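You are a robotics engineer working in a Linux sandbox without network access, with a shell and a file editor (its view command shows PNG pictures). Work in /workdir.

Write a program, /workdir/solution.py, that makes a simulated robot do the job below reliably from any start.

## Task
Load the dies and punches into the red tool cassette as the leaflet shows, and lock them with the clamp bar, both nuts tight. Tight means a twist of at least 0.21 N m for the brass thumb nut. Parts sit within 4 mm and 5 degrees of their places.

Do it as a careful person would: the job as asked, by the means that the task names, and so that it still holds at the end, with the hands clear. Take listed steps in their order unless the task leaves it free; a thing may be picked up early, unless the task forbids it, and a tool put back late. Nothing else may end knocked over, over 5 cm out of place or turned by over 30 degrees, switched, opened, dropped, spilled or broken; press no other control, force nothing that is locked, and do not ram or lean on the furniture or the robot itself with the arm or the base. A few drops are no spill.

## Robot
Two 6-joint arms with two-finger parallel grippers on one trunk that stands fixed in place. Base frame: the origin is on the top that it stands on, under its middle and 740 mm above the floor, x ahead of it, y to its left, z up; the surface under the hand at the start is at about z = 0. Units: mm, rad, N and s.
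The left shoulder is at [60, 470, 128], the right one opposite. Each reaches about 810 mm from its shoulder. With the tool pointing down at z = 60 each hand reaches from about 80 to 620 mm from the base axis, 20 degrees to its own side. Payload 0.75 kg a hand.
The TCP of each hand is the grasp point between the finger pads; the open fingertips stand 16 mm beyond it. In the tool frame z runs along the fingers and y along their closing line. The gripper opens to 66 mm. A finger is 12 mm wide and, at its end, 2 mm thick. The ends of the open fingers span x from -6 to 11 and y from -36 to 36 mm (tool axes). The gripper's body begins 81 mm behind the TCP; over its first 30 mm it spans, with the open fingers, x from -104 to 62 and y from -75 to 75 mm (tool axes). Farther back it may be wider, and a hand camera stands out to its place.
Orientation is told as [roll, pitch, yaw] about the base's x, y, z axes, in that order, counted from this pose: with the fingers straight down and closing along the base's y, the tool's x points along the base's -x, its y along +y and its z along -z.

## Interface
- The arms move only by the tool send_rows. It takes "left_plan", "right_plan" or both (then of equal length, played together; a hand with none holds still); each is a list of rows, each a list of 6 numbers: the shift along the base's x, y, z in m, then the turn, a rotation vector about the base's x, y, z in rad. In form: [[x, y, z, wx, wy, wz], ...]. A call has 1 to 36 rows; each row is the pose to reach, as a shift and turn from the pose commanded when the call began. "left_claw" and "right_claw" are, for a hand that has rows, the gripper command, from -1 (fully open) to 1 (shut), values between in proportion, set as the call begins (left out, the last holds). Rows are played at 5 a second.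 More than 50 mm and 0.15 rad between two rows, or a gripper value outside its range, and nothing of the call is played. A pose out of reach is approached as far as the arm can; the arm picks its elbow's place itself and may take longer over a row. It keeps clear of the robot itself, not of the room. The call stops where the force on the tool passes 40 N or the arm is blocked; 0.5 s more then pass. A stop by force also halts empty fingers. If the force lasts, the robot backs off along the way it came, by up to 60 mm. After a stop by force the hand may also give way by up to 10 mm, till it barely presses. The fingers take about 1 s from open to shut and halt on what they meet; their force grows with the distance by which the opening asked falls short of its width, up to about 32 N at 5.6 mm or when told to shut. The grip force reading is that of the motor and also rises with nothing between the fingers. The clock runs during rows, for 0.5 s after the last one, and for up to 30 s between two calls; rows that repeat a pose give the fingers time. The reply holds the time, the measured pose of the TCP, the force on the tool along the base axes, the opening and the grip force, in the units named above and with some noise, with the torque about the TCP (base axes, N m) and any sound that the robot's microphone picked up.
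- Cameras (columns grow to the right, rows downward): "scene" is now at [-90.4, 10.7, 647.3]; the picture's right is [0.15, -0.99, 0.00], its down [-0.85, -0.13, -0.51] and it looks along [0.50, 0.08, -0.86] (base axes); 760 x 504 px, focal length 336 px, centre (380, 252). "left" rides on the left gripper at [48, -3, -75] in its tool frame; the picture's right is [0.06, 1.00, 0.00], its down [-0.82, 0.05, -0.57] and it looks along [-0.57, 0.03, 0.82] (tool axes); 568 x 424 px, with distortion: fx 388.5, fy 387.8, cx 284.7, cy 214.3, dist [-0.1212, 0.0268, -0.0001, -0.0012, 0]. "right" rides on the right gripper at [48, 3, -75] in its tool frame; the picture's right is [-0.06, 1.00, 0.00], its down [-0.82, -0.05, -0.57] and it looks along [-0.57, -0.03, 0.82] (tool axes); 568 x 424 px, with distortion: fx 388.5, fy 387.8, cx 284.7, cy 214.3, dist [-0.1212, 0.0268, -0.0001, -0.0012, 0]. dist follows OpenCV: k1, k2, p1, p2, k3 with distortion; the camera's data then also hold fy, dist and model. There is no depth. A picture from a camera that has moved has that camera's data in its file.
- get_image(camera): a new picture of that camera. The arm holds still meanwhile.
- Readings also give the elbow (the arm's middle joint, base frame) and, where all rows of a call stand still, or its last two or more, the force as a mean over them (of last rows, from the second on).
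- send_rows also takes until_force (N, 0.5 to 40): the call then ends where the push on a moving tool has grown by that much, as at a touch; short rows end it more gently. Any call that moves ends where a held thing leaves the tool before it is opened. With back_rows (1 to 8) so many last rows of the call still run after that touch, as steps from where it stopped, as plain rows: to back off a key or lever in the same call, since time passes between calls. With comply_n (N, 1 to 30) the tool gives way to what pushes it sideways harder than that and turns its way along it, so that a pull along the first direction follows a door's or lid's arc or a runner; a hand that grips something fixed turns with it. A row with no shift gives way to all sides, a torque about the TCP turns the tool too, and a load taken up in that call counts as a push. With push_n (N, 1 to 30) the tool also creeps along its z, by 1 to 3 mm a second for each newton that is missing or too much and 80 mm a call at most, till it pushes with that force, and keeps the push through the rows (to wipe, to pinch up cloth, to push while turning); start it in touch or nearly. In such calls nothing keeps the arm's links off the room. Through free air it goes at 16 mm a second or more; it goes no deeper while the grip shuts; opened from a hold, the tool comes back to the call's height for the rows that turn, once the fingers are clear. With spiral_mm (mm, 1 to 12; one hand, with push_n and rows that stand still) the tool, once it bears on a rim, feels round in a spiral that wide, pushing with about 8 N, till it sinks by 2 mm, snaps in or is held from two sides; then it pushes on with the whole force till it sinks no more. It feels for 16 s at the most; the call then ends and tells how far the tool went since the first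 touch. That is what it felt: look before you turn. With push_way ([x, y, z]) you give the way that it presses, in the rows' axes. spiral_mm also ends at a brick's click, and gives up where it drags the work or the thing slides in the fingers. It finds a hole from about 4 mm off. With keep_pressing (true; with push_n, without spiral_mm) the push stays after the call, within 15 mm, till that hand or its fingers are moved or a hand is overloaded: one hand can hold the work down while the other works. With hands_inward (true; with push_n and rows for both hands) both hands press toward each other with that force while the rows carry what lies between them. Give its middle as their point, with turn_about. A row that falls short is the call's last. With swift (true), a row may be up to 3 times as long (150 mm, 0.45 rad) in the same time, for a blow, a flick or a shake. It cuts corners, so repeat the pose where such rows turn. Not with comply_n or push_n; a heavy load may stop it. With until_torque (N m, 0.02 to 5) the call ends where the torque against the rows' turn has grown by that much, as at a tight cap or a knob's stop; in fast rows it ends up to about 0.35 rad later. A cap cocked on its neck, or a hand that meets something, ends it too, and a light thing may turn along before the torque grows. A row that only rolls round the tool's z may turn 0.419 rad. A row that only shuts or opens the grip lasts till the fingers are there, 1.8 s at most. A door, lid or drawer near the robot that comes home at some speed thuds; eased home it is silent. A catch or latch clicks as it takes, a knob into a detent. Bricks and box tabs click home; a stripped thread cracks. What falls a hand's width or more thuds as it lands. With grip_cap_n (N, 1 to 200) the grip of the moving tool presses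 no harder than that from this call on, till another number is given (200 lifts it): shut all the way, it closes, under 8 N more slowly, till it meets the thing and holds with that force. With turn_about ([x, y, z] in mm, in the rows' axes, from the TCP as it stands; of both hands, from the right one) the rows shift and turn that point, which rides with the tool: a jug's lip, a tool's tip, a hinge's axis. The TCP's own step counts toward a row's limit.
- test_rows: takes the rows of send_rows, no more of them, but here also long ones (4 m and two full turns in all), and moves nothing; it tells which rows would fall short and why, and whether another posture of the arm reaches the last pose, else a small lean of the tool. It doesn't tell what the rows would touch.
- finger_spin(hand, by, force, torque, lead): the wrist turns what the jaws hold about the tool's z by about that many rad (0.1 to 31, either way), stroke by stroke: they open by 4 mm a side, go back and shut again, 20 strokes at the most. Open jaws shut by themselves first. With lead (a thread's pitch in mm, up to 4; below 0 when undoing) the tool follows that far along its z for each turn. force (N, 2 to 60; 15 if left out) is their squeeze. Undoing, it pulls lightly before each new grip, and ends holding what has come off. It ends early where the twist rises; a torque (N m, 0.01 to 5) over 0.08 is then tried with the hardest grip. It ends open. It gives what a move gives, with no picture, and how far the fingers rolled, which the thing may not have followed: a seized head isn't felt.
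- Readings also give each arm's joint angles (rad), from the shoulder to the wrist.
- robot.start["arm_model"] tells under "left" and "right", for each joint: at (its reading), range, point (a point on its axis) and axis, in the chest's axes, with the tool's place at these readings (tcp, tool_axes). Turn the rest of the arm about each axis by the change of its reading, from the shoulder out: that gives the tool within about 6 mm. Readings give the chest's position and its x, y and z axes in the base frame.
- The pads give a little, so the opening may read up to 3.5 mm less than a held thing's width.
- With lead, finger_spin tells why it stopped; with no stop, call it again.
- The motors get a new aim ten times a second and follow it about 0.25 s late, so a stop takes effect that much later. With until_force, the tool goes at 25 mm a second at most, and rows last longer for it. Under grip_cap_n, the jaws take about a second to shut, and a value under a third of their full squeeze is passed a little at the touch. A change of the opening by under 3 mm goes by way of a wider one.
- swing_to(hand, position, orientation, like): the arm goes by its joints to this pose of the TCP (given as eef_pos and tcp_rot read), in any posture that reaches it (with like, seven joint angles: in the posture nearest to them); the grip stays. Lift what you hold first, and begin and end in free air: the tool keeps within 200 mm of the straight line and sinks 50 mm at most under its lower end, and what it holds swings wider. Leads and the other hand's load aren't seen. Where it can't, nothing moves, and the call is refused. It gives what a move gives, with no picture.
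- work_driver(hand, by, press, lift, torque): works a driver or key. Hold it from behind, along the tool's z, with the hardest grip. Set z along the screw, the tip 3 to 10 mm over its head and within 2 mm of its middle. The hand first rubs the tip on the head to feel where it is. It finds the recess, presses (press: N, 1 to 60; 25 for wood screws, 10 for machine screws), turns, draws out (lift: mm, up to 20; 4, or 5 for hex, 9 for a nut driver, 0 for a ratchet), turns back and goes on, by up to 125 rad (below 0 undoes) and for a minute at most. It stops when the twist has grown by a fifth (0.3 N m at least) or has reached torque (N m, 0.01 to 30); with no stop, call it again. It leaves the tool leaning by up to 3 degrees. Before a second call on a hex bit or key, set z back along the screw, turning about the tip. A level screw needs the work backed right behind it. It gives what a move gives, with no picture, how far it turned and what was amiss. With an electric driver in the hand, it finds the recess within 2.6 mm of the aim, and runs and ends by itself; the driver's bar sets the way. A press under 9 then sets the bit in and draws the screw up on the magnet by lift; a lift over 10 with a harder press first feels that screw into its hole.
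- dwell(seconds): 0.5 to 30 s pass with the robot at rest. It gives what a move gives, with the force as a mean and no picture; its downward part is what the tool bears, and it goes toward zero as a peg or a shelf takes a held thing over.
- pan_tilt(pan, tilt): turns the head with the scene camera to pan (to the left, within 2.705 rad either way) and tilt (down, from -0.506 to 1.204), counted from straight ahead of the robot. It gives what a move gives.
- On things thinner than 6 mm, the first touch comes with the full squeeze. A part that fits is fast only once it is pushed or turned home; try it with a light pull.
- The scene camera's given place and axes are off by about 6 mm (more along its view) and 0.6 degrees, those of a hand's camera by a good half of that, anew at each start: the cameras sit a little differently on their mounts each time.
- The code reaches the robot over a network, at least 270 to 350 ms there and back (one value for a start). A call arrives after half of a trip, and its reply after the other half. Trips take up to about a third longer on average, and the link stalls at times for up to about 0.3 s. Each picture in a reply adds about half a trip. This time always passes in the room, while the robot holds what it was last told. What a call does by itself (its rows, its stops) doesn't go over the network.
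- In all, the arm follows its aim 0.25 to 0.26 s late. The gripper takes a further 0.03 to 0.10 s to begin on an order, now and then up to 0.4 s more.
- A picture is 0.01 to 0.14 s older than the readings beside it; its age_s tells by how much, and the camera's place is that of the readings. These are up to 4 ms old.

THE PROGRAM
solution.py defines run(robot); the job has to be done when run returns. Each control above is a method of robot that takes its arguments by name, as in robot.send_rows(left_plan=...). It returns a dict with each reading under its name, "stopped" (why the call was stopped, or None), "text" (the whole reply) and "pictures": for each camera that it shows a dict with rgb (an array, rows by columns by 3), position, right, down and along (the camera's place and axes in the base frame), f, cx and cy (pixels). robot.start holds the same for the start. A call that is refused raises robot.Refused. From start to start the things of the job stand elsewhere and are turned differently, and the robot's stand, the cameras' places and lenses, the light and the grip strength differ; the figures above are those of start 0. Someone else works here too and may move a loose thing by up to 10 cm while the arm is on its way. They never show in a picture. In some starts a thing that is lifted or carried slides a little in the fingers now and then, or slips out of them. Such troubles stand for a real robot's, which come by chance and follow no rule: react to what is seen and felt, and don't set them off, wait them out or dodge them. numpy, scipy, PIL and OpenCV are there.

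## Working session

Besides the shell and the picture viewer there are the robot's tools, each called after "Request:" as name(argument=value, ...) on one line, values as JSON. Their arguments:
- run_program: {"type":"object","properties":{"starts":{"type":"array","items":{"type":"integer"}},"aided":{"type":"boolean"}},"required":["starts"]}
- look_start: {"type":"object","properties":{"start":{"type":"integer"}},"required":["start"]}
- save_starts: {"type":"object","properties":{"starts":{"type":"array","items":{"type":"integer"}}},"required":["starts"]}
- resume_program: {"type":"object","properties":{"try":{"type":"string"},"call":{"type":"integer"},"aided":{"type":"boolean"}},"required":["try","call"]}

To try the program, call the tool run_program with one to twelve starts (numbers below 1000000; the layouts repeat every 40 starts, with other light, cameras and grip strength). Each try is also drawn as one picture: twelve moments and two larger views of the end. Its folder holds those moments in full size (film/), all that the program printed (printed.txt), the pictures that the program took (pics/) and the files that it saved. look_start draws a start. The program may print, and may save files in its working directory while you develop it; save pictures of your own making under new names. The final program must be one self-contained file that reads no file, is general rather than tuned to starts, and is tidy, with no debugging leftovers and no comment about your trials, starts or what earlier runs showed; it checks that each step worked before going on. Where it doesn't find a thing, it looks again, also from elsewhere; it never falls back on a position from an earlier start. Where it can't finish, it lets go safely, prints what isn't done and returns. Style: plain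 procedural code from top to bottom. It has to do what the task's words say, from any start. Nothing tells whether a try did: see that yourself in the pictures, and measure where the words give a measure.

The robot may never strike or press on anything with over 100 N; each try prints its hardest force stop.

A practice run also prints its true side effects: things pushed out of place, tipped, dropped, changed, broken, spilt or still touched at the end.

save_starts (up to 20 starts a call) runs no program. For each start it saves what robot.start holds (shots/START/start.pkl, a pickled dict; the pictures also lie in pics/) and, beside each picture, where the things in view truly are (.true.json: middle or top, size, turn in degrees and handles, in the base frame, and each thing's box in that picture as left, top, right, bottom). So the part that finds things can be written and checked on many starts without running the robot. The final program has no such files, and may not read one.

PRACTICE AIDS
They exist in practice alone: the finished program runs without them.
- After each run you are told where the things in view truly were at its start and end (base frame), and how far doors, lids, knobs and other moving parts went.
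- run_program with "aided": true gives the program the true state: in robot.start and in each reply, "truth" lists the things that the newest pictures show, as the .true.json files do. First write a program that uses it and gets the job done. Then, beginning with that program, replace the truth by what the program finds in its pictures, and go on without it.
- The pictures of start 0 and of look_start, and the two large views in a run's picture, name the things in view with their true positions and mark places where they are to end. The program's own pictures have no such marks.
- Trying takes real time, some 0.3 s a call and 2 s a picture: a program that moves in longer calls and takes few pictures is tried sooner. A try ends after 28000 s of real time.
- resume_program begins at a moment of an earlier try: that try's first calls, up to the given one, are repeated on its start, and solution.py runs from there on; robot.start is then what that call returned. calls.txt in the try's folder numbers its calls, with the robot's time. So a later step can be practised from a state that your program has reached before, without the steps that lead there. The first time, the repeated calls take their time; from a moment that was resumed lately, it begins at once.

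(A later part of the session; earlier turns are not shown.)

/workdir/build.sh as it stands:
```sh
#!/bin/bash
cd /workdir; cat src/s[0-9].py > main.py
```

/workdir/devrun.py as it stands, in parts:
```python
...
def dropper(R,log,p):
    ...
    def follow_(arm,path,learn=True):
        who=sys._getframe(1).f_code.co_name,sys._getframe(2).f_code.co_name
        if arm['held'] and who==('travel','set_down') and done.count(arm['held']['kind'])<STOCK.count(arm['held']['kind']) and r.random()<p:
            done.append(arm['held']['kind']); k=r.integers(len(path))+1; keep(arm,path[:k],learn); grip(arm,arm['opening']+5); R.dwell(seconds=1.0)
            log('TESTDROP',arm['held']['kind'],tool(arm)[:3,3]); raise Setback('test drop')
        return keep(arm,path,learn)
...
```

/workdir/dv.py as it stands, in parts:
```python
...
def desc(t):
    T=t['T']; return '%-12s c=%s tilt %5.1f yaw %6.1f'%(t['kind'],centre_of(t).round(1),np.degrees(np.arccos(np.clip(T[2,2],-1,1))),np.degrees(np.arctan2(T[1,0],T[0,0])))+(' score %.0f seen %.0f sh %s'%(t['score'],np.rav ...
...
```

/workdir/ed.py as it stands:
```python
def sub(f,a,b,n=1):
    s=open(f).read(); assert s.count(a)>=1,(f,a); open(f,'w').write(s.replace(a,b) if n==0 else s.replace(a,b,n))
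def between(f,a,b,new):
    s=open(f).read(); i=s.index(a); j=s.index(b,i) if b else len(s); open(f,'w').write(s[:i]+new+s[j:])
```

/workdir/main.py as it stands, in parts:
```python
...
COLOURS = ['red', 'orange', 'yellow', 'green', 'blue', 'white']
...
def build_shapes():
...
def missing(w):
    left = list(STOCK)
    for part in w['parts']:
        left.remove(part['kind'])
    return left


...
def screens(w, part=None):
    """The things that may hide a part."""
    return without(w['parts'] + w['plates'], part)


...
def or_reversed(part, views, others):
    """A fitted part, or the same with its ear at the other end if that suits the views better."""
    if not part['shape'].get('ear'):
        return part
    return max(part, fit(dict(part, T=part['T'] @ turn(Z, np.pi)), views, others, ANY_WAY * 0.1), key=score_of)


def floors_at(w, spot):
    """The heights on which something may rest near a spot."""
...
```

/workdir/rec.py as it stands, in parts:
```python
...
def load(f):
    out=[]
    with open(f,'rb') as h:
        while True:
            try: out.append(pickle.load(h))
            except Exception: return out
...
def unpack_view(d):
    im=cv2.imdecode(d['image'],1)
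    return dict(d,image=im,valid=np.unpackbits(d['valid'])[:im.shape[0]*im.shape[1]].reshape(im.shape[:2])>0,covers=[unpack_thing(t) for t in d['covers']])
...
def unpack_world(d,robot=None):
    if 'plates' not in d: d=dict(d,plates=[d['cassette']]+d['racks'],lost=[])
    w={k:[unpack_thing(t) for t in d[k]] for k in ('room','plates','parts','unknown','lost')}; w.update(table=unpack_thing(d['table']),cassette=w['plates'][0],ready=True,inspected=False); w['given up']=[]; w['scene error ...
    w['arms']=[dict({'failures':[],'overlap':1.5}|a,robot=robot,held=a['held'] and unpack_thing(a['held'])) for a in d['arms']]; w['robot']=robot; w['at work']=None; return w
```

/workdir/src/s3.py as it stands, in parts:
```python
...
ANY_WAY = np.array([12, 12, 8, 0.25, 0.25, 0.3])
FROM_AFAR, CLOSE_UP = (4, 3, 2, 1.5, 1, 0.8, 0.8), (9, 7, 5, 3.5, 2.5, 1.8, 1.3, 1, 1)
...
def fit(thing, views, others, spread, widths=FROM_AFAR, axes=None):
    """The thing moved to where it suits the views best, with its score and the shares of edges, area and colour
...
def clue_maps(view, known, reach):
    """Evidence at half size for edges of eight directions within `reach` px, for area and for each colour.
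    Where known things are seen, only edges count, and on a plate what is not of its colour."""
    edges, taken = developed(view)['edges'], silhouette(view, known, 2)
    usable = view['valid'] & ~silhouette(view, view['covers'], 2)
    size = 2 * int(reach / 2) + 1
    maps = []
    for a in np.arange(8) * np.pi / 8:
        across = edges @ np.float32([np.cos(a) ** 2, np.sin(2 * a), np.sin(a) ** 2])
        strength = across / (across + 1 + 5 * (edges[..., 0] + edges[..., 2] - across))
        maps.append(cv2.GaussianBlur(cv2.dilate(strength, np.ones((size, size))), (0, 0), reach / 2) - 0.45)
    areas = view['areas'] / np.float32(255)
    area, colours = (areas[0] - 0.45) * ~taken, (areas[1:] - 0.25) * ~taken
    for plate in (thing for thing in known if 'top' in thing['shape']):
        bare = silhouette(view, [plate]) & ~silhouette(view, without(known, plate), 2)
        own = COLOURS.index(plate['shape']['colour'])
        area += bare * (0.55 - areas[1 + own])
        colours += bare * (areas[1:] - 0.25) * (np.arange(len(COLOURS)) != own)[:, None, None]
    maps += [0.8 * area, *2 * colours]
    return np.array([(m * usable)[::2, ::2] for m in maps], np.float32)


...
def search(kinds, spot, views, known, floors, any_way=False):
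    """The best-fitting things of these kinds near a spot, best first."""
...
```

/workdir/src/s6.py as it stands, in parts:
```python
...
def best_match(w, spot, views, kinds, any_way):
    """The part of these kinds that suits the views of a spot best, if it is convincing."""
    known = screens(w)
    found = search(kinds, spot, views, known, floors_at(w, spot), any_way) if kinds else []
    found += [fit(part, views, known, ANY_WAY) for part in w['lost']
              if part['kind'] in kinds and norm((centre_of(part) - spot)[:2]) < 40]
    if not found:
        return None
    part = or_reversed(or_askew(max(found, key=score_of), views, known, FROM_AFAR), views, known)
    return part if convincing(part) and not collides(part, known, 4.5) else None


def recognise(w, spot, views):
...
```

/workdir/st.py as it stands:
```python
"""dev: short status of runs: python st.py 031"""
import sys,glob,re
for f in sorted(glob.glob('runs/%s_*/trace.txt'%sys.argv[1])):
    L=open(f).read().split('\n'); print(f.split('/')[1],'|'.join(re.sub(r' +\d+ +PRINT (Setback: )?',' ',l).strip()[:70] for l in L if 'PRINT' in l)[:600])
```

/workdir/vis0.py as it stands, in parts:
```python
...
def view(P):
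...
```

```bash
cd /workdir && tail -2 /tmp/bash_jobs.1000/257f0a7d10e8/stdout; python - <<'E'
from ed import *
sub('src/s3.py','''        own = COLOURS.index(plate['shape']['colour'])
        area += bare * (0.55 - areas[1 + own])
        colours += bare * (areas[1:] - 0.25) * (np.arange(len(COLOURS)) != own)[:, None, None]
''','''        if bare.any():
            own = COLOURS.index(plate['shape']['colour'])
            lit = ((redness - np.percentile(redness[bare], 70) + 0.8) / 0.3).clip(0, 1)
            area += bare * (0.55 - areas[1 + own] * lit)
            colours += bare * (areas[1:] - 0.25) * (np.arange(len(COLOURS)) != own)[:, None, None]
''')
sub('src/s3.py','''    areas = view['areas'] / np.float32(255)
    area, colours''','''    areas, redness = view['areas'] / np.float32(255), np.log(view['image'][..., 0] + np.float32(4))
    area, colours''')
sub('src/s3.py','what is not of its colour.','what is not of its colour and brightness.')
E
./build.sh; cat > d14.py <<'E'
from dv import *
import rec,sys
cv2.setNumThreads(1); build_shapes()
for c in sys.argv[1:]:
    d,vs,spot,tr=pickle.load(open('reg/%s.pk'%c,'rb')); w=rec.unpack_world(d); vs=[rec.unpack_view(v) for v in vs]
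    F=search(sorted(set(missing(w))),spot,vs,screens(w),floors_at(w,spot),True)
    o=[c]
    for f in F[:5]:
        g=fit(f,vs,screens(w),ANY_WAY,CLOSE_UP); g=or_reversed(g,vs,screens(w)); g=fit(g,vs,screens(w),ANY_WAY); o+=[desc(f),'   -> '+desc(g)]
    print('\n'.join(o))
E
export OMP_NUM_THREADS=1 OPENBLAS_NUM_THREADS=1; (python d14.py 031_113_0142 & python d14.py 033_142_0502 & wait)
```

```text
033_145_0355 old:[0, 1, 3, 8] P:[0, 1, 3, 8] L:[0, 1, 2, 4] LE:[0, 1, 3, 4]
033_155_0477 old:[0, 1] P:[0, 1] L:[0, 1] LE:[0, 1]
033_142_0502
blue die     c=[280.6  -7.9 102.7] tilt  29.7 yaw   96.1 score 119 seen 483 sh [0.41 0.98 0.  ]
   -> blue die     c=[282.1  -8.6 102.9] tilt  35.2 yaw   96.4 score 54 seen 403 sh [0.28 0.98 0.  ]
blue die     c=[296.6  12.3  64.1] tilt   7.1 yaw  -89.8 score 116 seen 485 sh [0.36 1.   0.  ]
   -> blue die     c=[296.1  11.3  66.9] tilt   9.7 yaw  -89.8 score 117 seen 500 sh [0.35 1.   0.  ]
blue die     c=[293.2  -1.3  80.5] tilt  31.8 yaw   99.4 score 109 seen 480 sh [0.36 0.97 0.  ]
   -> blue die     c=[293.3   2.   81.8] tilt  40.7 yaw  100.9 score 94 seen 396 sh [0.34 0.98 0.  ]
blue die     c=[279.7  19.   61.8] tilt  97.1 yaw  -90.9 score 103 seen 375 sh [0.37 1.   0.  ]
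   -> blue die     c=[278.5  16.5  65.9] tilt 104.0 yaw  -92.8 score 125 seen 386 sh [0.42 1.   0.  ]
blue die     c=[285.5  28.7  69.6] tilt  68.6 yaw   90.4 score 98 seen 373 sh [0.37 1.   0.  ]
   -> blue die     c=[286.8  29.1  68.5] tilt  63.6 yaw   90.3 score 67 seen 305 sh [0.32 1.   0.  ]
031_113_0142
ear punch    c=[327.1 111.4  53.3] tilt  81.9 yaw  -92.0 score 179 seen 445 sh [0.45 0.98 0.  ]
   -> ear punch    c=[327.1 112.8  42.3] tilt  79.1 yaw   88.9 score 246 seen 442 sh [0.6 1.  0. ]
ear punch    c=[327.4 113.5  37.2] tilt  86.2 yaw   84.5 score 132 seen 375 sh [0.34 0.99 0.  ]
   -> ear punch    c=[327.1 112.8  42.3] tilt  79.1 yaw   88.9 score 246 seen 442 sh [0.6 1.  0. ]
ear punch    c=[327.4 120.5  45.9] tilt  84.9 yaw   86.1 score 117 seen 404 sh [0.32 0.97 0.  ]
   -> ear punch    c=[326.6 118.9  46. ] tilt  78.3 yaw   90.0 score 151 seen 424 sh [0.4  0.98 0.  ]
ear punch    c=[327.  116.1  58.3] tilt  76.9 yaw  -90.1 score 108 seen 424 sh [0.33 0.93 0.  ]
   -> ear punch    c=[326.6 118.9  46. ] tilt  78.3 yaw   90.0 score 152 seen 424 sh [0.4  0.98 0.  ]
ear punch    c=[327.3 120.4  53.8] tilt 100.2 yaw   89.8 score 108 seen 372 sh [0.29 0.98 0.  ]
   -> ear punch    c=[327.  117.5  52. ] tilt  98.3 yaw   89.6 score 119 seen 381 sh [0.32 0.98 0.  ]
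```

```bash
cd /workdir && python - <<'E'
from ed import *
sub('src/s6.py','''    if not found:
        return None
    part = or_reversed''','''    if not found:
        return None
    for part in sorted(found, key=score_of)[-4:] if any_way else []:
        part = or_reversed(fit(part, views, known, ANY_WAY, CLOSE_UP), views, known)
        found.append(fit(part, views, known, ANY_WAY))
    part = or_reversed''')
sub('devrun.py',"and r.random()<p:","and r.random()<(1 if arm['held']['kind']=='clamp bar' else p):")
sub('devrun.py',"k=r.integers(len(path))+1;","k=r.integers(len(path)*(2 if arm['held']['kind']=='clamp bar' else 3)//3)+1;")
E
./build.sh; export OMP_NUM_THREADS=1 OPENBLAS_NUM_THREADS=1; (python treg.py /tmp/a0.txt 0/2 031_113_0142 033_143_0522 033_152_0200 033_145_0146 & python treg.py /tmp/a1.txt 1/2 031_113_0142 033_143_0522 033_152_0200 033_145_0146 & wait); cut -c1-120 /tmp/a?.txt; python tplan.py 0 4 2>&1 | cut -c1-250; cat > solution.py <<'E'
import sys; sys.path.insert(0,'/workdir')
import devrun
def run(robot): devrun.run(robot,limit=1500,drops=0.2)
E
```

```text
031_113_0142 ok cpu 59 | ear punch    c=[327.1 112.8  42.3] tilt  79.1 yaw   88.9 score 246 seen 442 sh [0.6 1.  0. ] | 
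033_145_0146 ok cpu 64 | ear punch    c=[250.6 -32.5  49.2] tilt  90.0 yaw  169.0 score 211 seen 379 sh [0.58 1.   0.  ]
033_143_0522 ok cpu 20 | clamp bar    c=[208.7 175.2  23.4] tilt  82.2 yaw  101.6 score 402 seen 620 sh [0.78 0.   0.8 ]
033_152_0200 ok cpu 58 | ear punch    c=[ 371.2 -175.5   28.2] tilt  97.8 yaw -176.8 score 301 seen 405 sh [0.7 1.  0. ]
0 36s *epR0/26:5.0 epL0/26:2.5 epR7/26:2.6 opR22/26:3.2 bpR22/26:2.8 *gdL90/59:11.4! gdL59/40:4.9 *rdL89/26:8.1 rdL52/26:4.3 *bdL97/50:9.7 *bdL45/50:6.2 bdL7/26:2.6 ydL14/26:2.7 cbL15/15:2.7 nL0/30:2.8 nR0/30:2.8
4 33s epR29/26:3.2 epR0/26:2.5 opR22/26:2.8 bpR7/26:2.6 *gdL90/40:9.7 *gdL45/40:6.1 gdL0/26:2.5 rdL7/26:2.6 *bdL90/59:10.1! bdL29/26:3.1 *ydL90/59:9.1! ydL37/26:3.7 cbL29/15:3.0 nL0/30:2.8 nR22/30:3.3
```

Request:
run_program(starts=[164,165,166,167,168,169,170,171,172,173,174,175], aided=true)

```text
start 164: the program ran to its end; ended at 2122 s after 870 calls; force stops 0; side effects: none; picture: runs/035_start164/film.png
truly, at the start (base frame, mm): green-banded die middle [412.0, 366.0, 17.0], turned -17.0 degrees; red-banded die middle [204.0, 56.0, 30.0], turned 64.0 degrees; blue-banded die middle [180.0, 178.0, 17.0], turned 38.0 degrees; yellow-banded die middle [212.0, 430.0, 15.0], turned 108.0 degrees; ear punch middle [33.0, -211.0, 40.0], turned -60.0 degrees; orange-banded punch middle [431.0, -480.0, 40.0], turned 39.0 degrees; blue-banded punch middle [442.0, -190.0, 40.0], turned 70.0 degrees; ear punch middle [222.0, -200.0, 40.0], turned -76.0 degrees; clamp bar middle [426.0, 7.0, 47.0], turned -88.0 degrees; brass thumb nut middle [153.0, 133.0, 9.0], turned 3.0 degrees; brass thumb nut middle [69.0, -58.0, 9.0], turned 32.0 degrees; leaflet middle [595.0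, -50.0, 133.0], turned -88.0 degrees
truly, at the end (base frame, mm): green-banded die middle [258.0, 31.0, 40.0], turned 90.0 degrees; red-banded die middle [258.0, 1.0, 40.0], turned -90.0 degrees; blue-banded die middle [258.0, -34.0, 40.0], turned 90.0 degrees; yellow-banded die middle [258.0, -74.0, 40.0], turned 90.0 degrees; ear punch middle [322.0, -77.0, 50.0], turned -90.0 degrees; orange-banded punch middle [322.0, -7.0, 50.0], turned 90.0 degrees; blue-banded punch middle [322.0, -38.0, 50.0], turned 90.0 degrees; ear punch middle [322.0, 37.0, 50.0], turned 90.0 degrees; clamp bar middle [289.0, -21.0, 79.0], turned 90.0 degrees; brass thumb nut middle [290.0, 98.0, 49.0], turned 8.0 degrees; brass thumb nut middle [290.0, -138.0, 49.0], turned -94.0 degrees; ring binder middle [620.0, 510.0, 159.0], turned -88.0 degrees
259 Setback: test drop
503 Setback: test drop
870 All parts are in the cassette and both nuts are tight.
calls 870 clock 2122 cpu 206 real 1955 MB 325

start 165: the program ran to its end; ended at 2175 s after 918 calls; force stops 0; side effects: none; picture: runs/035_start165/film.png
truly, at the start (base frame, mm): green-banded die middle [406.0, 199.0, 30.0], turned -177.0 degrees; red-banded die middle [188.0, 59.0, 30.0], turned -80.0 degrees; blue-banded die middle [110.0, -44.0, 30.0], turned 179.0 degrees; yellow-banded die middle [180.0, 167.0, 30.0], turned 103.0 degrees; ear punch middle [444.0, -456.0, 14.0], turned 67.0 degrees; orange-banded punch middle [328.0, -529.0, 14.0], turned 37.0 degrees; blue-banded punch middle [309.0, -241.0, 26.0], turned 88.0 degrees; ear punch middle [194.0, -102.0, 40.0], turned -159.0 degrees; clamp bar middle [425.0, 24.0, 47.0], turned 76.0 degrees; brass thumb nut middle [427.0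, 255.0, 9.0], turned -74.0 degrees; brass thumb nut middle [222.0, -536.0, 9.0], turned 50.0 degrees; ring binder middle [620.0, 460.0, 159.0], turned -88.0 degrees
truly, at the end (base frame, mm): green-banded die middle [258.0, -19.0, 40.0], turned -90.0 degrees; red-banded die middle [258.0, -49.0, 40.0], turned -90.0 degrees; blue-banded die middle [258.0, -84.0, 40.0], turned 90.0 degrees; yellow-banded die middle [258.0, -124.0, 40.0], turned -90.0 degrees; ear punch middle [322.0, -127.0, 50.0], turned -90.0 degrees; orange-banded punch middle [322.0, -56.0, 50.0], turned 90.0 degrees; blue-banded punch middle [322.0, -87.0, 50.0], turned 90.0 degrees; ear punch middle [322.0, -13.0, 50.0], turned 90.0 degrees; clamp bar middle [291.0, -69.0, 79.0], turned 90.0 degrees; brass thumb nut middle [290.0, 48.0, 49.0], turned -143.0 degrees; brass thumb nut middle [290.0, -188.0, 49.0], turned 110.0 degrees; ring binder middle [620.0, 460.0, 159.0], turned -88.0 degrees
225 Setback: test drop
377 Setback: the blue die is not where it was
508 Setback: the yellow die does not go in
918 All parts are in the cassette and both nuts are tight.
calls 918 clock 2175 cpu 181 real 1936 MB 326

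start 166: the program ran to its end; ended at 1617 s after 659 calls; force stops 0; side effects: none; picture: runs/035_start166/film.png
truly, at the start (base frame, mm): green-banded die middle [37.0, 289.0, 30.0], turned -60.0 degrees; red-banded die middle [295.0, 180.0, 30.0], turned 94.0 degrees; blue-banded die middle [126.0, 234.0, 30.0], turned -116.0 degrees; yellow-banded die middle [408.0, 257.0, 30.0], turned 107.0 degrees; ear punch middle [95.0, -108.0, 40.0], turned -77.0 degrees; orange-banded punch middle [128.0, 13.0, 40.0], turned 152.0 degrees; blue-banded punch middle [376.0, -271.0, 40.0], turned 175.0 degrees; ear punch middle [237.0, -469.0, 40.0], turned -124.0 degrees; clamp bar middle [387.0, -74.0, 47.0], turned -87.0 degrees; brass thumb nut middle [341.0, 401.0, 9.0], turned -163.0 degrees; brass thumb nut middle [318.0, -206.0, 9.0], turned -3.0 degrees; leaflet middle [568.0, -83.0, 133.0], turned -100.0 degrees
truly, at the end (base frame, mm): green-banded die middle [208.0, 31.0, 40.0], turned 90.0 degrees; red-banded die middle [208.0, 1.0, 40.0], turned -90.0 degrees; blue-banded die middle [208.0, -34.0, 40.0], turned 90.0 degrees; yellow-banded die middle [208.0, -75.0, 40.0], turned 90.0 degrees; ear punch middle [272.0, 37.0, 50.0], turned 90.0 degrees; orange-banded punch middle [272.0, -7.0, 50.0], turned 90.0 degrees; blue-banded punch middle [272.0, -37.0, 50.0], turned 90.0 degrees; ear punch middle [272.0, -77.0, 50.0], turned -90.0 degrees; clamp bar middle [241.0, -19.0, 79.0], turned -90.0 degrees; brass thumb nut middle [240.0, 98.0, 49.0], turned -155.0 degrees; brass thumb nut middle [240.0, -138.0, 49.0], turned 11.0 degrees; ring binder middle [570.0, 510.0, 159.0], turned -88.0 degrees
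332 Setback: test drop
511 Setback: test drop
659 All parts are in the cassette and both nuts are tight.
calls 659 clock 1617 cpu 126 real 1452 MB 318

start 167: the program ran to its end; ended at 1895 s after 802 calls; force stops 0; side effects: none; picture: runs/035_start167/film.png
truly, at the start (base frame, mm): green-banded die middle [149.0, 105.0, 30.0], turned 74.0 degrees; red-banded die middle [223.0, 487.0, 30.0], turned -134.0 degrees; blue-banded die middle [443.0, 328.0, 30.0], turned -76.0 degrees; yellow-banded die middle [429.0, 259.0, 30.0], turned 8.0 degrees; ear punch middle [259.0, -155.0, 24.0], turned -85.0 degrees; orange-banded punch middle [221.0, -427.0, 14.0], turned 143.0 degrees; blue-banded punch middle [428.0, -261.0, 40.0], turned 167.0 degrees; ear punch middle [116.0, 35.0, 40.0], turned -178.0 degrees; clamp bar middle [413.0, 40.0, 47.0], turned -88.0 degrees; brass thumb nut middle [196.0, -164.0, 9.0], turned -34.0 degrees; brass thumb nut middle [460.0, -147.0, 9.0], turned 96.0 degrees; leaflet middle [595.0, 78.0, 133.0], turned -88.0 degrees
truly, at the end (base frame, mm): green-banded die middle [258.0, 81.0, 40.0], turned -90.0 degrees; red-banded die middle [258.0, 51.0, 40.0], turned -90.0 degrees; blue-banded die middle [258.0, 16.0, 40.0], turned 90.0 degrees; yellow-banded die middle [258.0, -26.0, 40.0], turned -90.0 degrees; ear punch middle [322.0, -27.0, 50.0], turned -90.0 degrees; orange-banded punch middle [322.0, 43.0, 50.0], turned -90.0 degrees; blue-banded punch middle [322.0, 12.0, 50.0], turned 90.0 degrees; ear punch middle [322.0, 87.0, 50.0], turned 90.0 degrees; clamp bar middle [290.0, 30.0, 79.0], turned -90.0 degrees; brass thumb nut middle [290.0, -88.0, 49.0], turned 37.0 degrees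; brass thumb nut middle [290.0, 148.0, 49.0], turned 116.0 degrees; ring binder middle [620.0, 560.0, 159.0], turned -88.0 degrees
284 Setback: test drop
368 Setback: stopped in row 6 (left hand): the held thing left the tool; 
456 Setback: stopped in row 1 (left hand): the held thing left the tool; 
802 All parts are in the cassette and both nuts are tight.
calls 802 clock 1894 cpu 169 real 1714 MB 324

start 168: the program ran to its end; ended at 1835 s after 760 calls; force stops 0; side effects: none; picture: runs/035_start168/film.png
truly, at the start (base frame, mm): green-banded die middle [46.0, 314.0, 30.0], turned 78.0 degrees; red-banded die middle [485.0, 512.0, 30.0], turned 68.0 degrees; blue-banded die middle [193.0, 501.0, 17.0], turned -85.0 degrees; yellow-banded die middle [444.0, 308.0, 30.0], turned 165.0 degrees; ear punch middle [96.0, -229.0, 40.0], turned -39.0 degrees; orange-banded punch middle [86.0, 86.0, 40.0], turned 20.0 degrees; blue-banded punch middle [106.0, -160.0, 40.0], turned -132.0 degrees; ear punch middle [438.0, -84.0, 40.0], turned 136.0 degrees; clamp bar middle [416.0, 113.0, 47.0], turned -85.0 degrees; brass thumb nut middle [335.0, 306.0, 9.0], turned 76.0 degrees; brass thumb nut middle [157.0, 15.0, 9.0], turned 21.0 degrees; pen pot middle [690.0, -370.0, 49.0], turned -90.0 degrees; ring binder middle [620.0, 660.0, 159.0], turned -88.0 degrees
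truly, at the end (base frame, mm): green-banded die middle [258.0, 181.0, 40.0], turned 90.0 degrees; red-banded die middle [258.0, 151.0, 40.0], turned -90.0 degrees; blue-banded die middle [258.0, 116.0, 40.0], turned 90.0 degrees; yellow-banded die middle [258.0, 76.0, 40.0], turned -90.0 degrees; ear punch middle [322.0, 73.0, 50.0], turned -90.0 degrees; orange-banded punch middle [322.0, 144.0, 50.0], turned 90.0 degrees; blue-banded punch middle [322.0, 114.0, 50.0], turned -90.0 degrees; ear punch middle [322.0, 187.0, 50.0], turned 90.0 degrees; clamp bar middle [290.0, 130.0, 79.0], turned -90.0 degrees; brass thumb nut middle [290.0, 248.0, 49.0], turned 82.0 degrees; brass thumb nut middle [290.0, 12.0, 49.0], turned 103.0 degrees
120 Setback: test drop
429 Setback: test drop
760 All parts are in the cassette and both nuts are tight.
calls 760 clock 1834 cpu 158 real 1689 MB 357

start 169: the program ran to its end; ended at 1679 s after 696 calls; force stops 0; side effects: none; picture: runs/035_start169/film.png
truly, at the start (base frame, mm): green-banded die middle [149.0, 99.0, 30.0], turned -39.0 degrees; red-banded die middle [260.0, 222.0, 30.0], turned -43.0 degrees; blue-banded die middle [39.0, 207.0, 30.0], turned 0.0 degrees; yellow-banded die middle [347.0, 218.0, 30.0], turned 70.0 degrees; ear punch middle [193.0, -407.0, 40.0], turned -138.0 degrees; orange-banded punch middle [409.0, -79.0, 40.0], turned 12.0 degrees; blue-banded punch middle [258.0, -150.0, 14.0], turned -109.0 degrees; ear punch middle [161.0, -1.0, 40.0], turned -96.0 degrees; clamp bar middle [445.0, 158.0, 47.0], turned 85.0 degrees; brass thumb nut middle [369.0, 31.0, 9.0], turned 93.0 degrees; brass thumb nut middle [96.0, -203.0, 9.0], turned -96.0 degrees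; pen pot middle [690.0, -470.0, 49.0], turned -90.0 degrees; leaflet middle [631.0, -44.0, 133.0], turned -91.0 degrees
truly, at the end (base frame, mm): green-banded die middle [258.0, 81.0, 40.0], turned -90.0 degrees; red-banded die middle [258.0, 51.0, 40.0], turned -90.0 degrees; blue-banded die middle [258.0, 16.0, 40.0], turned -90.0 degrees; yellow-banded die middle [258.0, -25.0, 40.0], turned 90.0 degrees; ear punch middle [322.0, -27.0, 50.0], turned -90.0 degrees; orange-banded punch middle [322.0, 44.0, 50.0], turned 90.0 degrees; blue-banded punch middle [322.0, 13.0, 50.0], turned -90.0 degrees; ear punch middle [322.0, 87.0, 50.0], turned 90.0 degrees; clamp bar middle [290.0, 31.0, 79.0], turned 90.0 degrees; brass thumb nut middle [290.0, 148.0, 49.0], turned -9.0 degrees; brass thumb nut middle [290.0, -88.0, 49.0], turned -32.0 degrees; ring binder middle [620.0, 560.0, 159.0], turned -88.0 degrees
354 Setback: test drop
428 Setback: test drop
696 All parts are in the cassette and both nuts are tight.
calls 696 clock 1678 cpu 170 real 1541 MB 318

start 170: the program ran to its end; ended at 1955 s after 814 calls; force stops 0; side effects: none; picture: runs/035_start170/film.png
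truly, at the start (base frame, mm): green-banded die middle [278.0, 208.0, 30.0], turned 119.0 degrees; red-banded die middle [95.0, 342.0, 30.0], turned 104.0 degrees; blue-banded die middle [102.0, 271.0, 30.0], turned 125.0 degrees; yellow-banded die middle [263.0, 493.0, 17.0], turned -165.0 degrees; ear punch middle [439.0, -171.0, 40.0], turned 127.0 degrees; orange-banded punch middle [177.0, 52.0, 40.0], turned -66.0 degrees; blue-banded punch middle [423.0, -350.0, 40.0], turned -126.0 degrees; ear punch middle [45.0, -251.0, 40.0], turned -139.0 degrees; clamp bar middle [402.0, 60.0, 47.0], turned -85.0 degrees; brass thumb nut middle [494.0, 45.0, 9.0], turned -52.0 degrees; brass thumb nut middle [292.0, -413.0, 9.0], turned -89.0 degrees; leaflet middle [636.0, -13.0, 133.0], turned -89.0 degrees; pen pot middle [690.0, -470.0, 49.0], turned -90.0 degrees
truly, at the end (base frame, mm): green-banded die middle [258.0, 81.0, 40.0], turned 90.0 degrees; red-banded die middle [258.0, 51.0, 40.0], turned -90.0 degrees; blue-banded die middle [258.0, 16.0, 40.0], turned 90.0 degrees; yellow-banded die middle [258.0, -25.0, 40.0], turned 90.0 degrees; ear punch middle [322.0, 87.0, 50.0], turned 90.0 degrees; orange-banded punch middle [322.0, 43.0, 50.0], turned -90.0 degrees; blue-banded punch middle [322.0, 13.0, 50.0], turned -90.0 degrees; ear punch middle [322.0, -27.0, 50.0], turned -90.0 degrees; clamp bar middle [289.0, 30.0, 79.0], turned -90.0 degrees; brass thumb nut middle [290.0, 148.0, 49.0], turned 116.0 degrees; brass thumb nut middle [290.0, -88.0, 49.0], turned -19.0 degrees; ring binder middle [620.0, 560.0, 159.0], turned -88.0 degrees
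143 Setback: test drop
333 Setback: test drop
415 Setback: test drop
814 All parts are in the cassette and both nuts are tight.
calls 814 clock 1955 cpu 142 real 1688 MB 315

start 171: the program ran to its end; ended at 2410 s after 939 calls; force stops 0; side effects: none; picture: runs/035_start171/film.png
truly, at the start (base frame, mm): green-banded die middle [439.0, 189.0, 30.0], turned 31.0 degrees; red-banded die middle [486.0, 377.0, 30.0], turned -169.0 degrees; blue-banded die middle [144.0, 250.0, 30.0], turned -160.0 degrees; yellow-banded die middle [378.0, 65.0, 30.0], turned 121.0 degrees; ear punch middle [93.0, -183.0, 40.0], turned 84.0 degrees; orange-banded punch middle [369.0, -383.0, 40.0], turned 132.0 degrees; blue-banded punch middle [422.0, -6.0, 40.0], turned -7.0 degrees; ear punch middle [409.0, -83.0, 40.0], turned 71.0 degrees; clamp bar middle [123.0, 29.0, 47.0], turned -90.0 degrees; brass thumb nut middle [422.0, 292.0, 9.0], turned -22.0 degrees; brass thumb nut middle [435.0, -186.0, 9.0], turned -44.0 degrees; leaflet middle [618.0, 107.0, 133.0], turned -98.0 degrees
truly, at the end (base frame, mm): green-banded die middle [258.0, 81.0, 40.0], turned 90.0 degrees; red-banded die middle [258.0, 51.0, 40.0], turned -90.0 degrees; blue-banded die middle [258.0, 16.0, 40.0], turned -90.0 degrees; yellow-banded die middle [258.0, -24.0, 40.0], turned 89.0 degrees; ear punch middle [322.0, -27.0, 50.0], turned -90.0 degrees; orange-banded punch middle [322.0, 44.0, 50.0], turned -90.0 degrees; blue-banded punch middle [322.0, 12.0, 50.0], turned -90.0 degrees; ear punch middle [322.0, 87.0, 50.0], turned 90.0 degrees; clamp bar middle [290.0, 29.0, 79.0], turned -90.0 degrees; brass thumb nut middle [290.0, -88.0, 49.0],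 turned -111.0 degrees; brass thumb nut middle [290.0, 148.0, 49.0], turned 22.0 degrees; ring binder middle [620.0, 560.0, 159.0], turned -88.0 degrees
134 Setback: test drop
262 Setback: test drop
476 Setback: test drop
939 All parts are in the cassette and both nuts are tight.
calls 939 clock 2410 cpu 282 real 2123 MB 326

start 172: the program ran to its end; ended at 2078 s after 823 calls; force stops 0; side effects: none; picture: runs/035_start172/film.png
truly, at the start (base frame, mm): green-banded die middle [198.0, 317.0, 30.0], turned 116.0 degrees; red-banded die middle [212.0, 560.0, 30.0], turned 77.0 degrees; blue-banded die middle [470.0, 398.0, 30.0], turned 99.0 degrees; yellow-banded die middle [204.0, 224.0, 30.0], turned 39.0 degrees; ear punch middle [443.0, -232.0, 40.0], turned -51.0 degrees; orange-banded punch middle [462.0, -44.0, 40.0], turned 86.0 degrees; blue-banded punch middle [134.0, -180.0, 40.0], turned 145.0 degrees; ear punch middle [99.0, 114.0, 40.0], turned -156.0 degrees; clamp bar middle [399.0, 152.0, 47.0], turned -83.0 degrees; brass thumb nut middle [467.0, 177.0, 9.0], turned -10.0 degrees; brass thumb nut middle [131.0, -296.0, 9.0], turned 127.0 degrees; leaflet middle [638.0, 57.0, 133.0], turned -81.0 degrees
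truly, at the end (base frame, mm): green-banded die middle [258.0, 181.0, 40.0], turned 90.0 degrees; red-banded die middle [258.0, 151.0, 40.0], turned 90.0 degrees; blue-banded die middle [258.0, 116.0, 40.0], turned 90.0 degrees; yellow-banded die middle [258.0, 76.0, 40.0], turned 90.0 degrees; ear punch middle [322.0, 73.0, 50.0], turned -89.0 degrees; orange-banded punch middle [322.0, 143.0, 50.0], turned 90.0 degrees; blue-banded punch middle [322.0, 112.0, 50.0], turned 90.0 degrees; ear punch middle [322.0, 187.0, 50.0], turned 90.0 degrees; clamp bar middle [290.0, 130.0, 79.0], turned -90.0 degrees; brass thumb nut middle [290.0, 248.0, 49.0], turned -159.0 degrees; brass thumb nut middle [290.0, 12.0, 49.0], turned -169.0 degrees
129 Setback: test drop
202 Setback: test drop
327 Setback: the green die is not where it was
823 All parts are in the cassette and both nuts are tight.
calls 823 clock 2077 cpu 227 real 1943 MB 356

start 173: the program ran to its end; ended at 2308 s after 923 calls; force stops 0; side effects: none; picture: runs/035_start173/film.png
truly, at the start (base frame, mm): green-banded die middle [364.0, 209.0, 17.0], turned 80.0 degrees; red-banded die middle [260.0, 493.0, 10.0], turned 149.0 degrees; blue-banded die middle [72.0, 272.0, 30.0], turned 15.0 degrees; yellow-banded die middle [162.0, 212.0, 30.0], turned 146.0 degrees; ear punch middle [53.0, -148.0, 40.0], turned -139.0 degrees; orange-banded punch middle [509.0, -243.0, 40.0], turned 70.0 degrees; blue-banded punch middle [446.0, -154.0, 40.0], turned 56.0 degrees; ear punch middle [284.0, -393.0, 40.0], turned 126.0 degrees; clamp bar middle [432.0, 162.0, 47.0], turned 100.0 degrees; brass thumb nut middle [166.0, 151.0, 9.0], turned 70.0 degrees; brass thumb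 nut middle [188.0, -62.0, 9.0], turned -89.0 degrees; leaflet middle [623.0, 107.0, 133.0], turned -98.0 degrees
truly, at the end (base frame, mm): green-banded die middle [258.0, 81.0, 40.0], turned 90.0 degrees; red-banded die middle [258.0, 51.0, 40.0], turned -90.0 degrees; blue-banded die middle [258.0, 16.0, 40.0], turned 90.0 degrees; yellow-banded die middle [258.0, -24.0, 40.0], turned 90.0 degrees; ear punch middle [322.0, 87.0, 50.0], turned 90.0 degrees; orange-banded punch middle [322.0, 44.0, 50.0], turned 90.0 degrees; blue-banded punch middle [322.0, 14.0, 50.0], turned -90.0 degrees; ear punch middle [322.0, -27.0, 50.0], turned -90.0 degrees; clamp bar middle [290.0, 30.0, 79.0], turned -90.0 degrees; brass thumb nut middle [290.0, 148.0, 49.0], turned 178.0 degrees; brass thumb nut middle [290.0, -88.0, 49.0], turned -62.0 degrees; ring binder middle [620.0, 560.0, 159.0], turned -88.0 degrees
191 Setback: test drop
364 Setback: test drop
443 Setback: test drop
923 All parts are in the cassette and both nuts are tight.
calls 923 clock 2308 cpu 175 real 2051 MB 328

start 174: the program ran to its end; ended at 1950 s after 779 calls; force stops 0; side effects: none; picture: runs/035_start174/film.png
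truly, at the start (base frame, mm): green-banded die middle [330.0, 399.0, 30.0], turned 53.0 degrees; red-banded die middle [142.0, -16.0, 30.0], turned 75.0 degrees; blue-banded die middle [338.0, 153.0, 30.0], turned -40.0 degrees; yellow-banded die middle [274.0, 160.0, 30.0], turned 2.0 degrees; ear punch middle [178.0, -328.0, 40.0], turned -64.0 degrees; orange-banded punch middle [470.0, -292.0, 40.0], turned 124.0 degrees; blue-banded punch middle [219.0, -446.0, 40.0], turned 10.0 degrees; ear punch middle [166.0, -119.0, 40.0], turned 106.0 degrees; clamp bar middle [424.0, -30.0, 47.0], turned 73.0 degrees; brass thumb nut middle [79.0, 134.0, 9.0], turned -171.0 degrees; brass thumb nut middle [450.0, -412.0, 9.0], turned 6.0 degrees; leaflet middle [633.0, 0.0, 133.0], turned -83.0 degrees
truly, at the end (base frame, mm): green-banded die middle [258.0, 31.0, 40.0], turned -90.0 degrees; red-banded die middle [258.0, 1.0, 40.0], turned 90.0 degrees; blue-banded die middle [258.0, -34.0, 40.0], turned 90.0 degrees; yellow-banded die middle [258.0, -75.0, 40.0], turned -90.0 degrees; ear punch middle [322.0, -77.0, 50.0], turned -90.0 degrees; orange-banded punch middle [322.0, -7.0, 50.0], turned -90.0 degrees; blue-banded punch middle [322.0, -37.0, 50.0], turned -90.0 degrees; ear punch middle [322.0, 37.0, 50.0], turned 90.0 degrees; clamp bar middle [291.0, -20.0, 79.0], turned 90.0 degrees; brass thumb nut middle [290.0, 98.0, 49.0], turned -79.0 degrees; brass thumb nut middle [290.0, -138.0, 49.0], turned 28.0 degrees; ring binder middle [620.0, 510.0, 159.0], turned -88.0 degrees
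218 Setback: test drop
402 Setback: the yellow die does not go in
473 Setback: test drop
779 All parts are in the cassette and both nuts are tight.
calls 779 clock 1949 cpu 304 real 1921 MB 369

start 175: the program ran to its end; ended at 1799 s after 752 calls; force stops 0; side effects: none; picture: runs/035_start175/film.png
truly, at the start (base frame, mm): green-banded die middle [420.0, 241.0, 30.0], turned 160.0 degrees; red-banded die middle [79.0, 261.0, 30.0], turned -34.0 degrees; blue-banded die middle [157.0, 74.0, 30.0], turned -8.0 degrees; yellow-banded die middle [149.0, 241.0, 30.0], turned 39.0 degrees; ear punch middle [395.0, -141.0, 40.0], turned -5.0 degrees; orange-banded punch middle [170.0, -151.0, 40.0], turned 122.0 degrees; blue-banded punch middle [447.0, -270.0, 40.0], turned 5.0 degrees; ear punch middle [171.0, -275.0, 40.0], turned 26.0 degrees; clamp bar middle [436.0, 37.0, 47.0], turned -89.0 degrees; brass thumb nut middle [102.0, 152.0, 9.0], turned 89.0 degrees; brass thumb nut middle [170.0, -45.0, 9.0], turned -98.0 degrees; leaflet middle [611.0, 101.0, 133.0], turned -90.0 degrees
truly, at the end (base frame, mm): green-banded die middle [258.0, 81.0, 40.0], turned 90.0 degrees; red-banded die middle [258.0, 51.0, 40.0], turned -90.0 degrees; blue-banded die middle [258.0, 16.0, 40.0], turned 90.0 degrees; yellow-banded die middle [258.0, -25.0, 40.0], turned 90.0 degrees; ear punch middle [322.0, 87.0, 50.0], turned 90.0 degrees; orange-banded punch middle [322.0, 43.0, 50.0], turned 90.0 degrees; blue-banded punch middle [322.0, 13.0, 50.0], turned 90.0 degrees; ear punch middle [322.0, -27.0, 50.0], turned -90.0 degrees; clamp bar middle [289.0, 30.0, 79.0], turned -90.0 degrees; brass thumb nut middle [290.0,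 148.0, 49.0], turned 97.0 degrees; brass thumb nut middle [290.0, -88.0, 49.0], turned -31.0 degrees; ring binder middle [620.0, 560.0, 159.0], turned -88.0 degrees
287 Setback: the yellow die is not where it was
316 Setback: stopped in row 14 (left hand): the held thing left the tool;
347 Setback: test drop
752 All parts are in the cassette and both nuts are tight.
calls 752 clock 1798 cpu 132 real 1575 MB 318
```

```bash
cd /workdir; python st.py 035 | sed 's/All parts.*//' ; for s in 165 174; do echo == $s; n=$(grep -n "does not go in" runs/035_start$s/trace.txt | head -1 | cut -d: -f1); sed -n "$((n-31)),$((n+26))p" runs/035_start$s/trace.txt | grep -v -E "feel|punch" | sed -e 's/tilt  */t/g; s/yaw  */y/g; s/score/s/' | cut -c1-175; done
```

```text
035_start164 259 test drop|503 test drop|870 
035_start165 225 test drop|377 the blue die is not where it was|508 the yellow die does not go in|533 the yellow die is not where it was|598 test drop|652 test drop|918 
035_start166 332 test drop|511 test drop|659 
035_start167 284 test drop|368 stopped in row 6 (left hand): the held thing left the tool; the co|456 stopped in row 1 (left hand): the held thing left the tool; the co|802 
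035_start168 120 test drop|429 test drop|760 
035_start169 354 test drop|428 test drop|696 
035_start170 143 test drop|333 test drop|415 test drop|500 test drop|814 
035_start171 134 test drop|262 test drop|476 test drop|533 test drop|606 test drop|752 the nut is not found, or there is no way to bring it to its place|766 the nut is not found, or there is no way to bring it to its place|939 
035_start172 129 test drop|202 test drop|327 the green die is not where it was|513 test drop|542 test drop|823 
035_start173 191 test drop|364 test drop|443 test drop|536 test drop|646 the nut is not where it was|923 
035_start174 218 test drop|402 the yellow die does not go in|473 test drop|779 
035_start175 287 the yellow die is not where it was|316 stopped in row 14 (left hand): the held thing left the tool; the c|347 test drop|418 test drop|470 stopped in row 1 (left hand): the held thing left the tool; the co|752 
== 165
 439  1155   lower from 70 True miss [0.18 0.06 0.08] rot [-0.29  0.12  0.  ]
 443  1160   fit set_down blue die     c=[259.8 -83.3  39.4] t0.1 y-89.8 s 146 seen 205 sh [0.85 1.   0.  ] moved [ 0.17  0.04  0.32 -0.04 -0.13  0.11]
 445  1166 look_over: had 11 now 11 unknown [array([ 669., -552.])]
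 445  1166 PLAN yellow die   c=[181.3 167.7  29.3] t0.1 y103.3 s left cost 3.5 theta 30 width 26.0 open 36.0 last True -> c=[ 259.8 -124.2   39.1] t0.0 y-89.9 cpu 1
 448  1173   fit pick yellow die   c=[181.4 167.9  29.5] t0.2 y103.4 s 103 seen 152 sh [0.83 0.9  0.  ] moved [0.09 0.21 0.23 0.05 0.09 0.09]
 457  1195   in hand True open 25.6 slid [-1.51  0.64 -1.84 -0.14 -5.7  -0.16] cpu 1
 466  1210   lower from 70 False miss [-1.41 -5.46 13.72] rot [-1.53  0.18  0.24]
 468  1212   in hand True open 25.6 slid [-0.14  0.05 -0.07 -0.17 -0.24 -0.03] cpu 1
 472  1220   lower from 28 False miss [-1.24 -2.35 13.42] rot [-0.69 -0.07  0.03]
 474  1221   in hand True open 25.6 slid [ 0.07  0.03  0.06 -0.03  0.21 -0.11] cpu 1
 478  1228   lower from 27 False miss [-1.13 -2.89 13.68] rot [-0.6   0.25  0.04]
 480  1230   in hand True open 25.6 slid [ 0.01  0.02  0.07 -0.06 -0.03 -0.04] cpu 1
 484  1237   lower from 28 False miss [-1.22 -2.43 13.71] rot [-0.46  0.22  0.1 ]
 486  1239   in hand True open 25.6 slid [ 0.01  0.01 -0.01 -0.02  0.06 -0.01] cpu 1
 490  1246   lower from 28 False miss [-1.86 -3.23 13.55] rot [-0.76  0.17  0.28]
 492  1248   in hand True open 25.6 slid [ 0.04  0.01  0.09 -0.03  0.12 -0.04] cpu 1
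 496  1255   lower from 28 False miss [-0.29 -1.22 13.56] rot [-0.5  -0.04 -0.18]
 498  1257   in hand True open 25.6 slid [-0.05 -0.   -0.26 -0.05 -0.35  0.07] cpu 1
 502  1264   lower from 28 False miss [-1.88 -2.36 14.  ] rot [-0.64  0.19  0.12]
 504  1266   in hand True open 25.6 slid [ 0.01  0.    0.15  0.04  0.17 -0.07] cpu 1
 508  1273   lower from 28 False miss [-0.94 -2.36 13.37] rot [-0.71 -0.    0.11]
 508  1273 PRINT Setback: the yellow die does not go in
 508  1273 RECOVER left yellow die [ 258.99 -119.21   65.07]
 513  1283   in hand True open 25.6 slid [-0.02  0.02  0.11 -0.04  0.09 -0.08] cpu 1
 517  1290   lower from 25 True miss [-0.5  -1.11  1.54] rot [-0.28  0.14 -0.01]
 521  1296   fit set_down yellow die   c=[141.2  -0.5  29.5] t0.1 y-120.3 s 48 seen 153 sh [0.49 0.81 0.  ] moved [ 1.16 -0.54  0.08 -0.1   0.07 -0.33]
 523  1301 look_over: had 11 now 11 unknown [array([ 669., -552.])]
 528  1312 inspect
 528  1312     green die    c=[-31.9  50.4  39.9] t0.6 y90.3 s 228 seen 379 sh [0.73 1.   0.77] at [-31.66  50.59  10.53]
 528  1312     red die      c=[-31.9  21.   39.9] t0.7 y90.1 s 121 seen 246 sh [0.66 1.   0.92] at [-31.69  21.3   10.46]
 528  1312     blue die     c=[-31.9 -13.7  40. ] t0.5 y-90.0 s 343 seen 535 sh [0.74 0.99 0.79] at [-31.7  -13.73  10.62]
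 530  1318 look_over: had 11 now 11 unknown [array([ 669., -552.])]
 530  1318 PLAN yellow die   c=[141.2  -0.5  29.5] t0.1 y-120.3 s right cost 2.7 theta 0 width 26.0 open 36.0 last True -> c=[ 259.8 -124.3   39.1] t0.0 y90.1 cpu 1
 533  1325   fit pick yellow die   c=[141.5  -0.8  29.8] t0.4 y-120.0 s 45 seen 154 sh [0.47 0.8  0.  ] moved [ 0.31 -0.46  0.28 -0.3  -0.07  0.34]
 533  1325 PRINT Setback: the yellow die is not where it was
 533  1325 RECOVER right None [143.99   2.23 101.71]
 543  1354   spot [141.  -6.] 3 yellow die   c=[137.8  -7.6  29.4] t0.1 y59.9 s 319 seen 506 sh [0.74 0.97 0.84] cpu 3
 543  1354 look_over: had 10 now 11 unknown [array([ 669., -552.])]
 548  1369 inspect
== 174
 338   939   lower from 70 True miss [-0.64 -0.44  0.61] rot [-0.6  -0.01  0.  ]
 342   945   fit set_down blue die     c=[264.2 -33.5  39.2] t0.1 y-89.8 s 108 seen 201 sh [0.67 1.   0.  ] moved [-0.29  0.11  0.09 -0.06 -0.07  0.15]
 344   953 look_over: had 11 now 11 unknown [array([ 675., -504.])]
 344   953 PLAN yellow die   c=[297.1 145.7  29.6] t0.3 y173.6 s left cost 3.2 theta 23 width 26.0 open 36.0 last True -> c=[264.5 -74.2  39.1] t0.0 y-90.0 cpu 1
 347   963   fit pick yellow die   c=[297.8 145.8  30.1] t0.4 y174.6 s 83 seen 131 sh [0.78 1.   0.  ] moved [ 0.62  0.04  0.46 -0.06  0.17  0.94]
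 356   985   in hand True open 25.6 slid [ 1.35  0.19  0.92 -0.46  3.53 -0.08] cpu 1
 359   990   lower from 70 False miss [-0.15 -1.7  56.95] rot [-0.49 -0.11 -0.1 ]
 361   992   in hand True open 25.6 slid [ 1.04  0.28  0.14 -0.35  0.61 -0.27] cpu 1
 364   998   lower from 70 False miss [ 1.06 -0.88 58.15] rot [-0.37 -0.25 -0.2 ]
 366  1000   in hand True open 25.6 slid [ 0.18  0.17  0.08 -0.23  0.11 -0.2 ] cpu 1
 369  1005   lower from 70 False miss [-1.05 -1.93 56.59] rot [-0.31  0.2  -0.13]
 371  1007   in hand True open 25.6 slid [ 0.34  0.06 -0.06 -0.15  0.16 -0.01] cpu 1
 374  1013   lower from 70 False miss [-0.04 -1.26 57.37] rot [-0.36 -0.15 -0.19]
 376  1015   in hand True open 25.6 slid [ -2.31   0.13  -1.52  -0.13 -10.74  -0.12] cpu 1
 385  1030   lower from 70 False miss [-0.92 -3.17 12.59] rot [-1.19 -0.35  0.14]
 387  1033   in hand True open 25.6 slid [-0.19 -0.   -0.56 -0.69 -2.84  0.21] cpu 1
 391  1041   lower from 27 False miss [ 0.43 -2.59 12.58] rot [-1.14 -0.19  0.04]
 393  1043   in hand True open 25.6 slid [-0.7  -0.09 -1.29 -0.01 -6.04 -0.29] cpu 1
 396  1048   lower from 27 False miss [-1.44 -0.98 13.55] rot [-0.45  0.3   0.1 ]
 398  1050   in hand True open 25.6 slid [ 0.04  0.04 -0.02 -0.05  0.05 -0.12] cpu 1
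 402  1057   lower from 28 False miss [-0.53 -0.28 13.17] rot [-0.28  0.08  0.12]
 402  1057 PRINT Setback: the yellow die does not go in
 402  1057 RECOVER left yellow die [264.05 -67.66  65.08]
 408  1082   in hand True open 25.6 slid [ 0.08 -0.    0.02  0.13  0.04 -0.02] cpu 1
 412  1089   lower from 25 True miss [ 0.02 -1.73  1.12] rot [-0.23 -0.09 -0.16]
 416  1095   fit set_down yellow die   c=[163.7  38.2  29.4] t0.2 y-30.5 s 104 seen 154 sh [0.78 0.99 0.  ] moved [ 3.75 -1.75  0.03  0.03 -0.15 -0.46]
 419  1106 look_over: had 11 now 11 unknown [array([ 675., -504.])]
 424  1121 inspect
 424  1121     green die    c=[-31.8  50.6  39.6] t0.1 y90.0 s 201 seen 410 sh [0.62 1.   0.12] at [-31.8   50.51  10.23]
 424  1121     red die      c=[-32.1  21.2  39.6] t0.7 y89.5 s 107 seen 254 sh [0.56 1.   0.95] at [-32.05  21.59  10.15]
 424  1121     blue die     c=[-31.9 -14.2  39.7] t0.2 y-89.9 s 234 seen 477 sh [0.64 1.   0.  ] at [-31.87 -14.13  10.29]
 426  1130 look_over: had 11 now 11 unknown [array([ 675., -504.])]
 426  1130 PLAN yellow die   c=[163.7  38.2  29.4] t0.2 y-30.5 s right cost 2.6 theta 0 width 26.0 open 36.0 last True -> c=[264.5 -74.1  39.1] t0.0 y90.0 cpu 1
 429  1139   fit pick yellow die   c=[164.   38.2  29.9] t0.1 y-30.4 s 88 seen 154 sh [0.7  0.97 0.  ] moved [ 0.25 -0.02  0.44  0.09  0.17  0.11]
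 438  1160   in hand True open 25.8 slid [-0.69 -0.18  0.6   0.1   0.06  0.11] cpu 1
 447  1176   lower from 70 True miss [0.34 0.5  0.21] rot [ 0.11 -0.06  0.03]
 451  1182   fit set_down yellow die   c=[264.5 -74.2  39.3] t0.1 y90.1 s 88 seen 147 sh [0.71 1.   0.  ] moved [-0.01 -0.09  0.22 -0.02  0.1   0.06]
 453  1188 look_over: had 11 now 11 unknown [array([ 675., -504.])]
 458  1204 inspect
```

```bash
cd /workdir && cat d2.py; python d2.py 035_start165 457,468; cp /tmp/o.png /tmp/o2.png; python d2.py 035_start174 356,376;  python - <<'E'
import rec
for r,ns in (('035_start165',(453,454,455,456,457,468)),('035_start174',(353,354,355,356,361,376,387,393))):
  L=rec.load('runs/%s/log.pk'%r)
  for i in ns:
    o=L[i][2]; print(i,L[i][0],o.get('left_eef_pos'),[(t['centre'],t['yaw'],t.get('tilt')) for t in o.get('truth',[]) if 'yellow' in t['name']])
E
```

```text
from dv import *
import rec,sys
build_shapes()
ims=[]
for run in sys.argv[1].split(','):
  for n,who,d,vs,a in rec.load('runs/%s/views.pk'%run):
    if n in map(int,sys.argv[2].split(',')) and who=='look_in_hand':
        w=rec.unpack_world(d); arm=[x for x in w['arms'] if x['name']==a][0]; v=rec.unpack_view(vs[0]); main.hand_view=lambda *a:v
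        g=arm['held']['grip'].copy(); T=tool(arm)
        b=fit(dict(arm['held'],T=T@g),[v],[],IN_HAND*.3,CLOSE_UP,T)
        r=main.look_in_hand(w,arm)
        print(n,r,desc(b),change(g,arm['held']['grip'])*[1,1,1,57,57,57])
        ims.append(draw(v,[dict(arm['held'],T=T@arm['held']['grip'])],s=2,box=(130,150,490,460)).resize((600,516)))
sheet(ims[:12],'/tmp/o.png',1250)
457 True yellow die   c=[ 259.5 -122.1  108.2] tilt   1.5 yaw  -90.1 score 70 seen 104 sh [0.81 1.   0.  ] [-4.6   0.77 -3.53 -0.14 -5.67 -0.16]
468 True yellow die   c=[ 261.  -122.6   66.4] tilt   0.5 yaw  -89.8 score 76 seen 122 sh [0.78 1.   0.  ] [-0.25  0.15 -0.16 -0.16 -0.24 -0.03]
356 True yellow die   c=[264.1 -75.2 108.5] tilt   0.9 yaw  -90.2 score 63 seen 106 sh [0.74 1.   0.  ] [ 3.46  0.49  1.64 -0.46  3.51 -0.08]
376 True yellow die   c=[265.  -75.7 112.2] tilt   0.7 yaw  -90.0 score 56 seen 126 sh [0.6  0.99 0.  ] [ -8.86   0.24  -3.5   -0.13 -10.69  -0.12]
453 send_rows [184.2, 160.9, 45.5] [([180.0, 167.0, 30.0], 103.0, 1)]
454 send_rows [184.7, 160.7, 70.7] [([181.0, 167.0, 55.0], 103.0, 1)]
455 send_rows [213.8, 38.1, 131.9] [([212.0, 36.0, 115.0], -153.0, 26)]
456 send_rows [258.9, -115.4, 121.8] [([259.0, -123.0, 108.0], -90.0, 1)]
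457 get_image None [([259.0, -123.0, 108.0], -90.0, 1)]
468 get_image None [([260.0, -126.0, 66.0], -90.0, 5)]
353 send_rows [300.3, 150.3, 71.8] [([292.0, 145.0, 54.0], -5.0, 0)]
354 send_rows [284.9, 61.7, 150.9] [([279.0, 53.0, 135.0], 43.0, 11)]
355 send_rows [262.9, -62.9, 120.8] [([258.0, -75.0, 108.0], 90.0, 1)]
356 get_image None [([258.0, -76.0, 108.0], 90.0, 1)]
361 get_image None [([259.0, -72.0, 107.0], 90.0, 6)]
376 get_image None [([260.0, -71.0, 113.0], 90.0, 11)]
387 get_image None [([262.0, -75.0, 65.0], 90.0, 2)]
393 get_image None [([259.0, -75.0, 65.0], 90.0, 2)]
```

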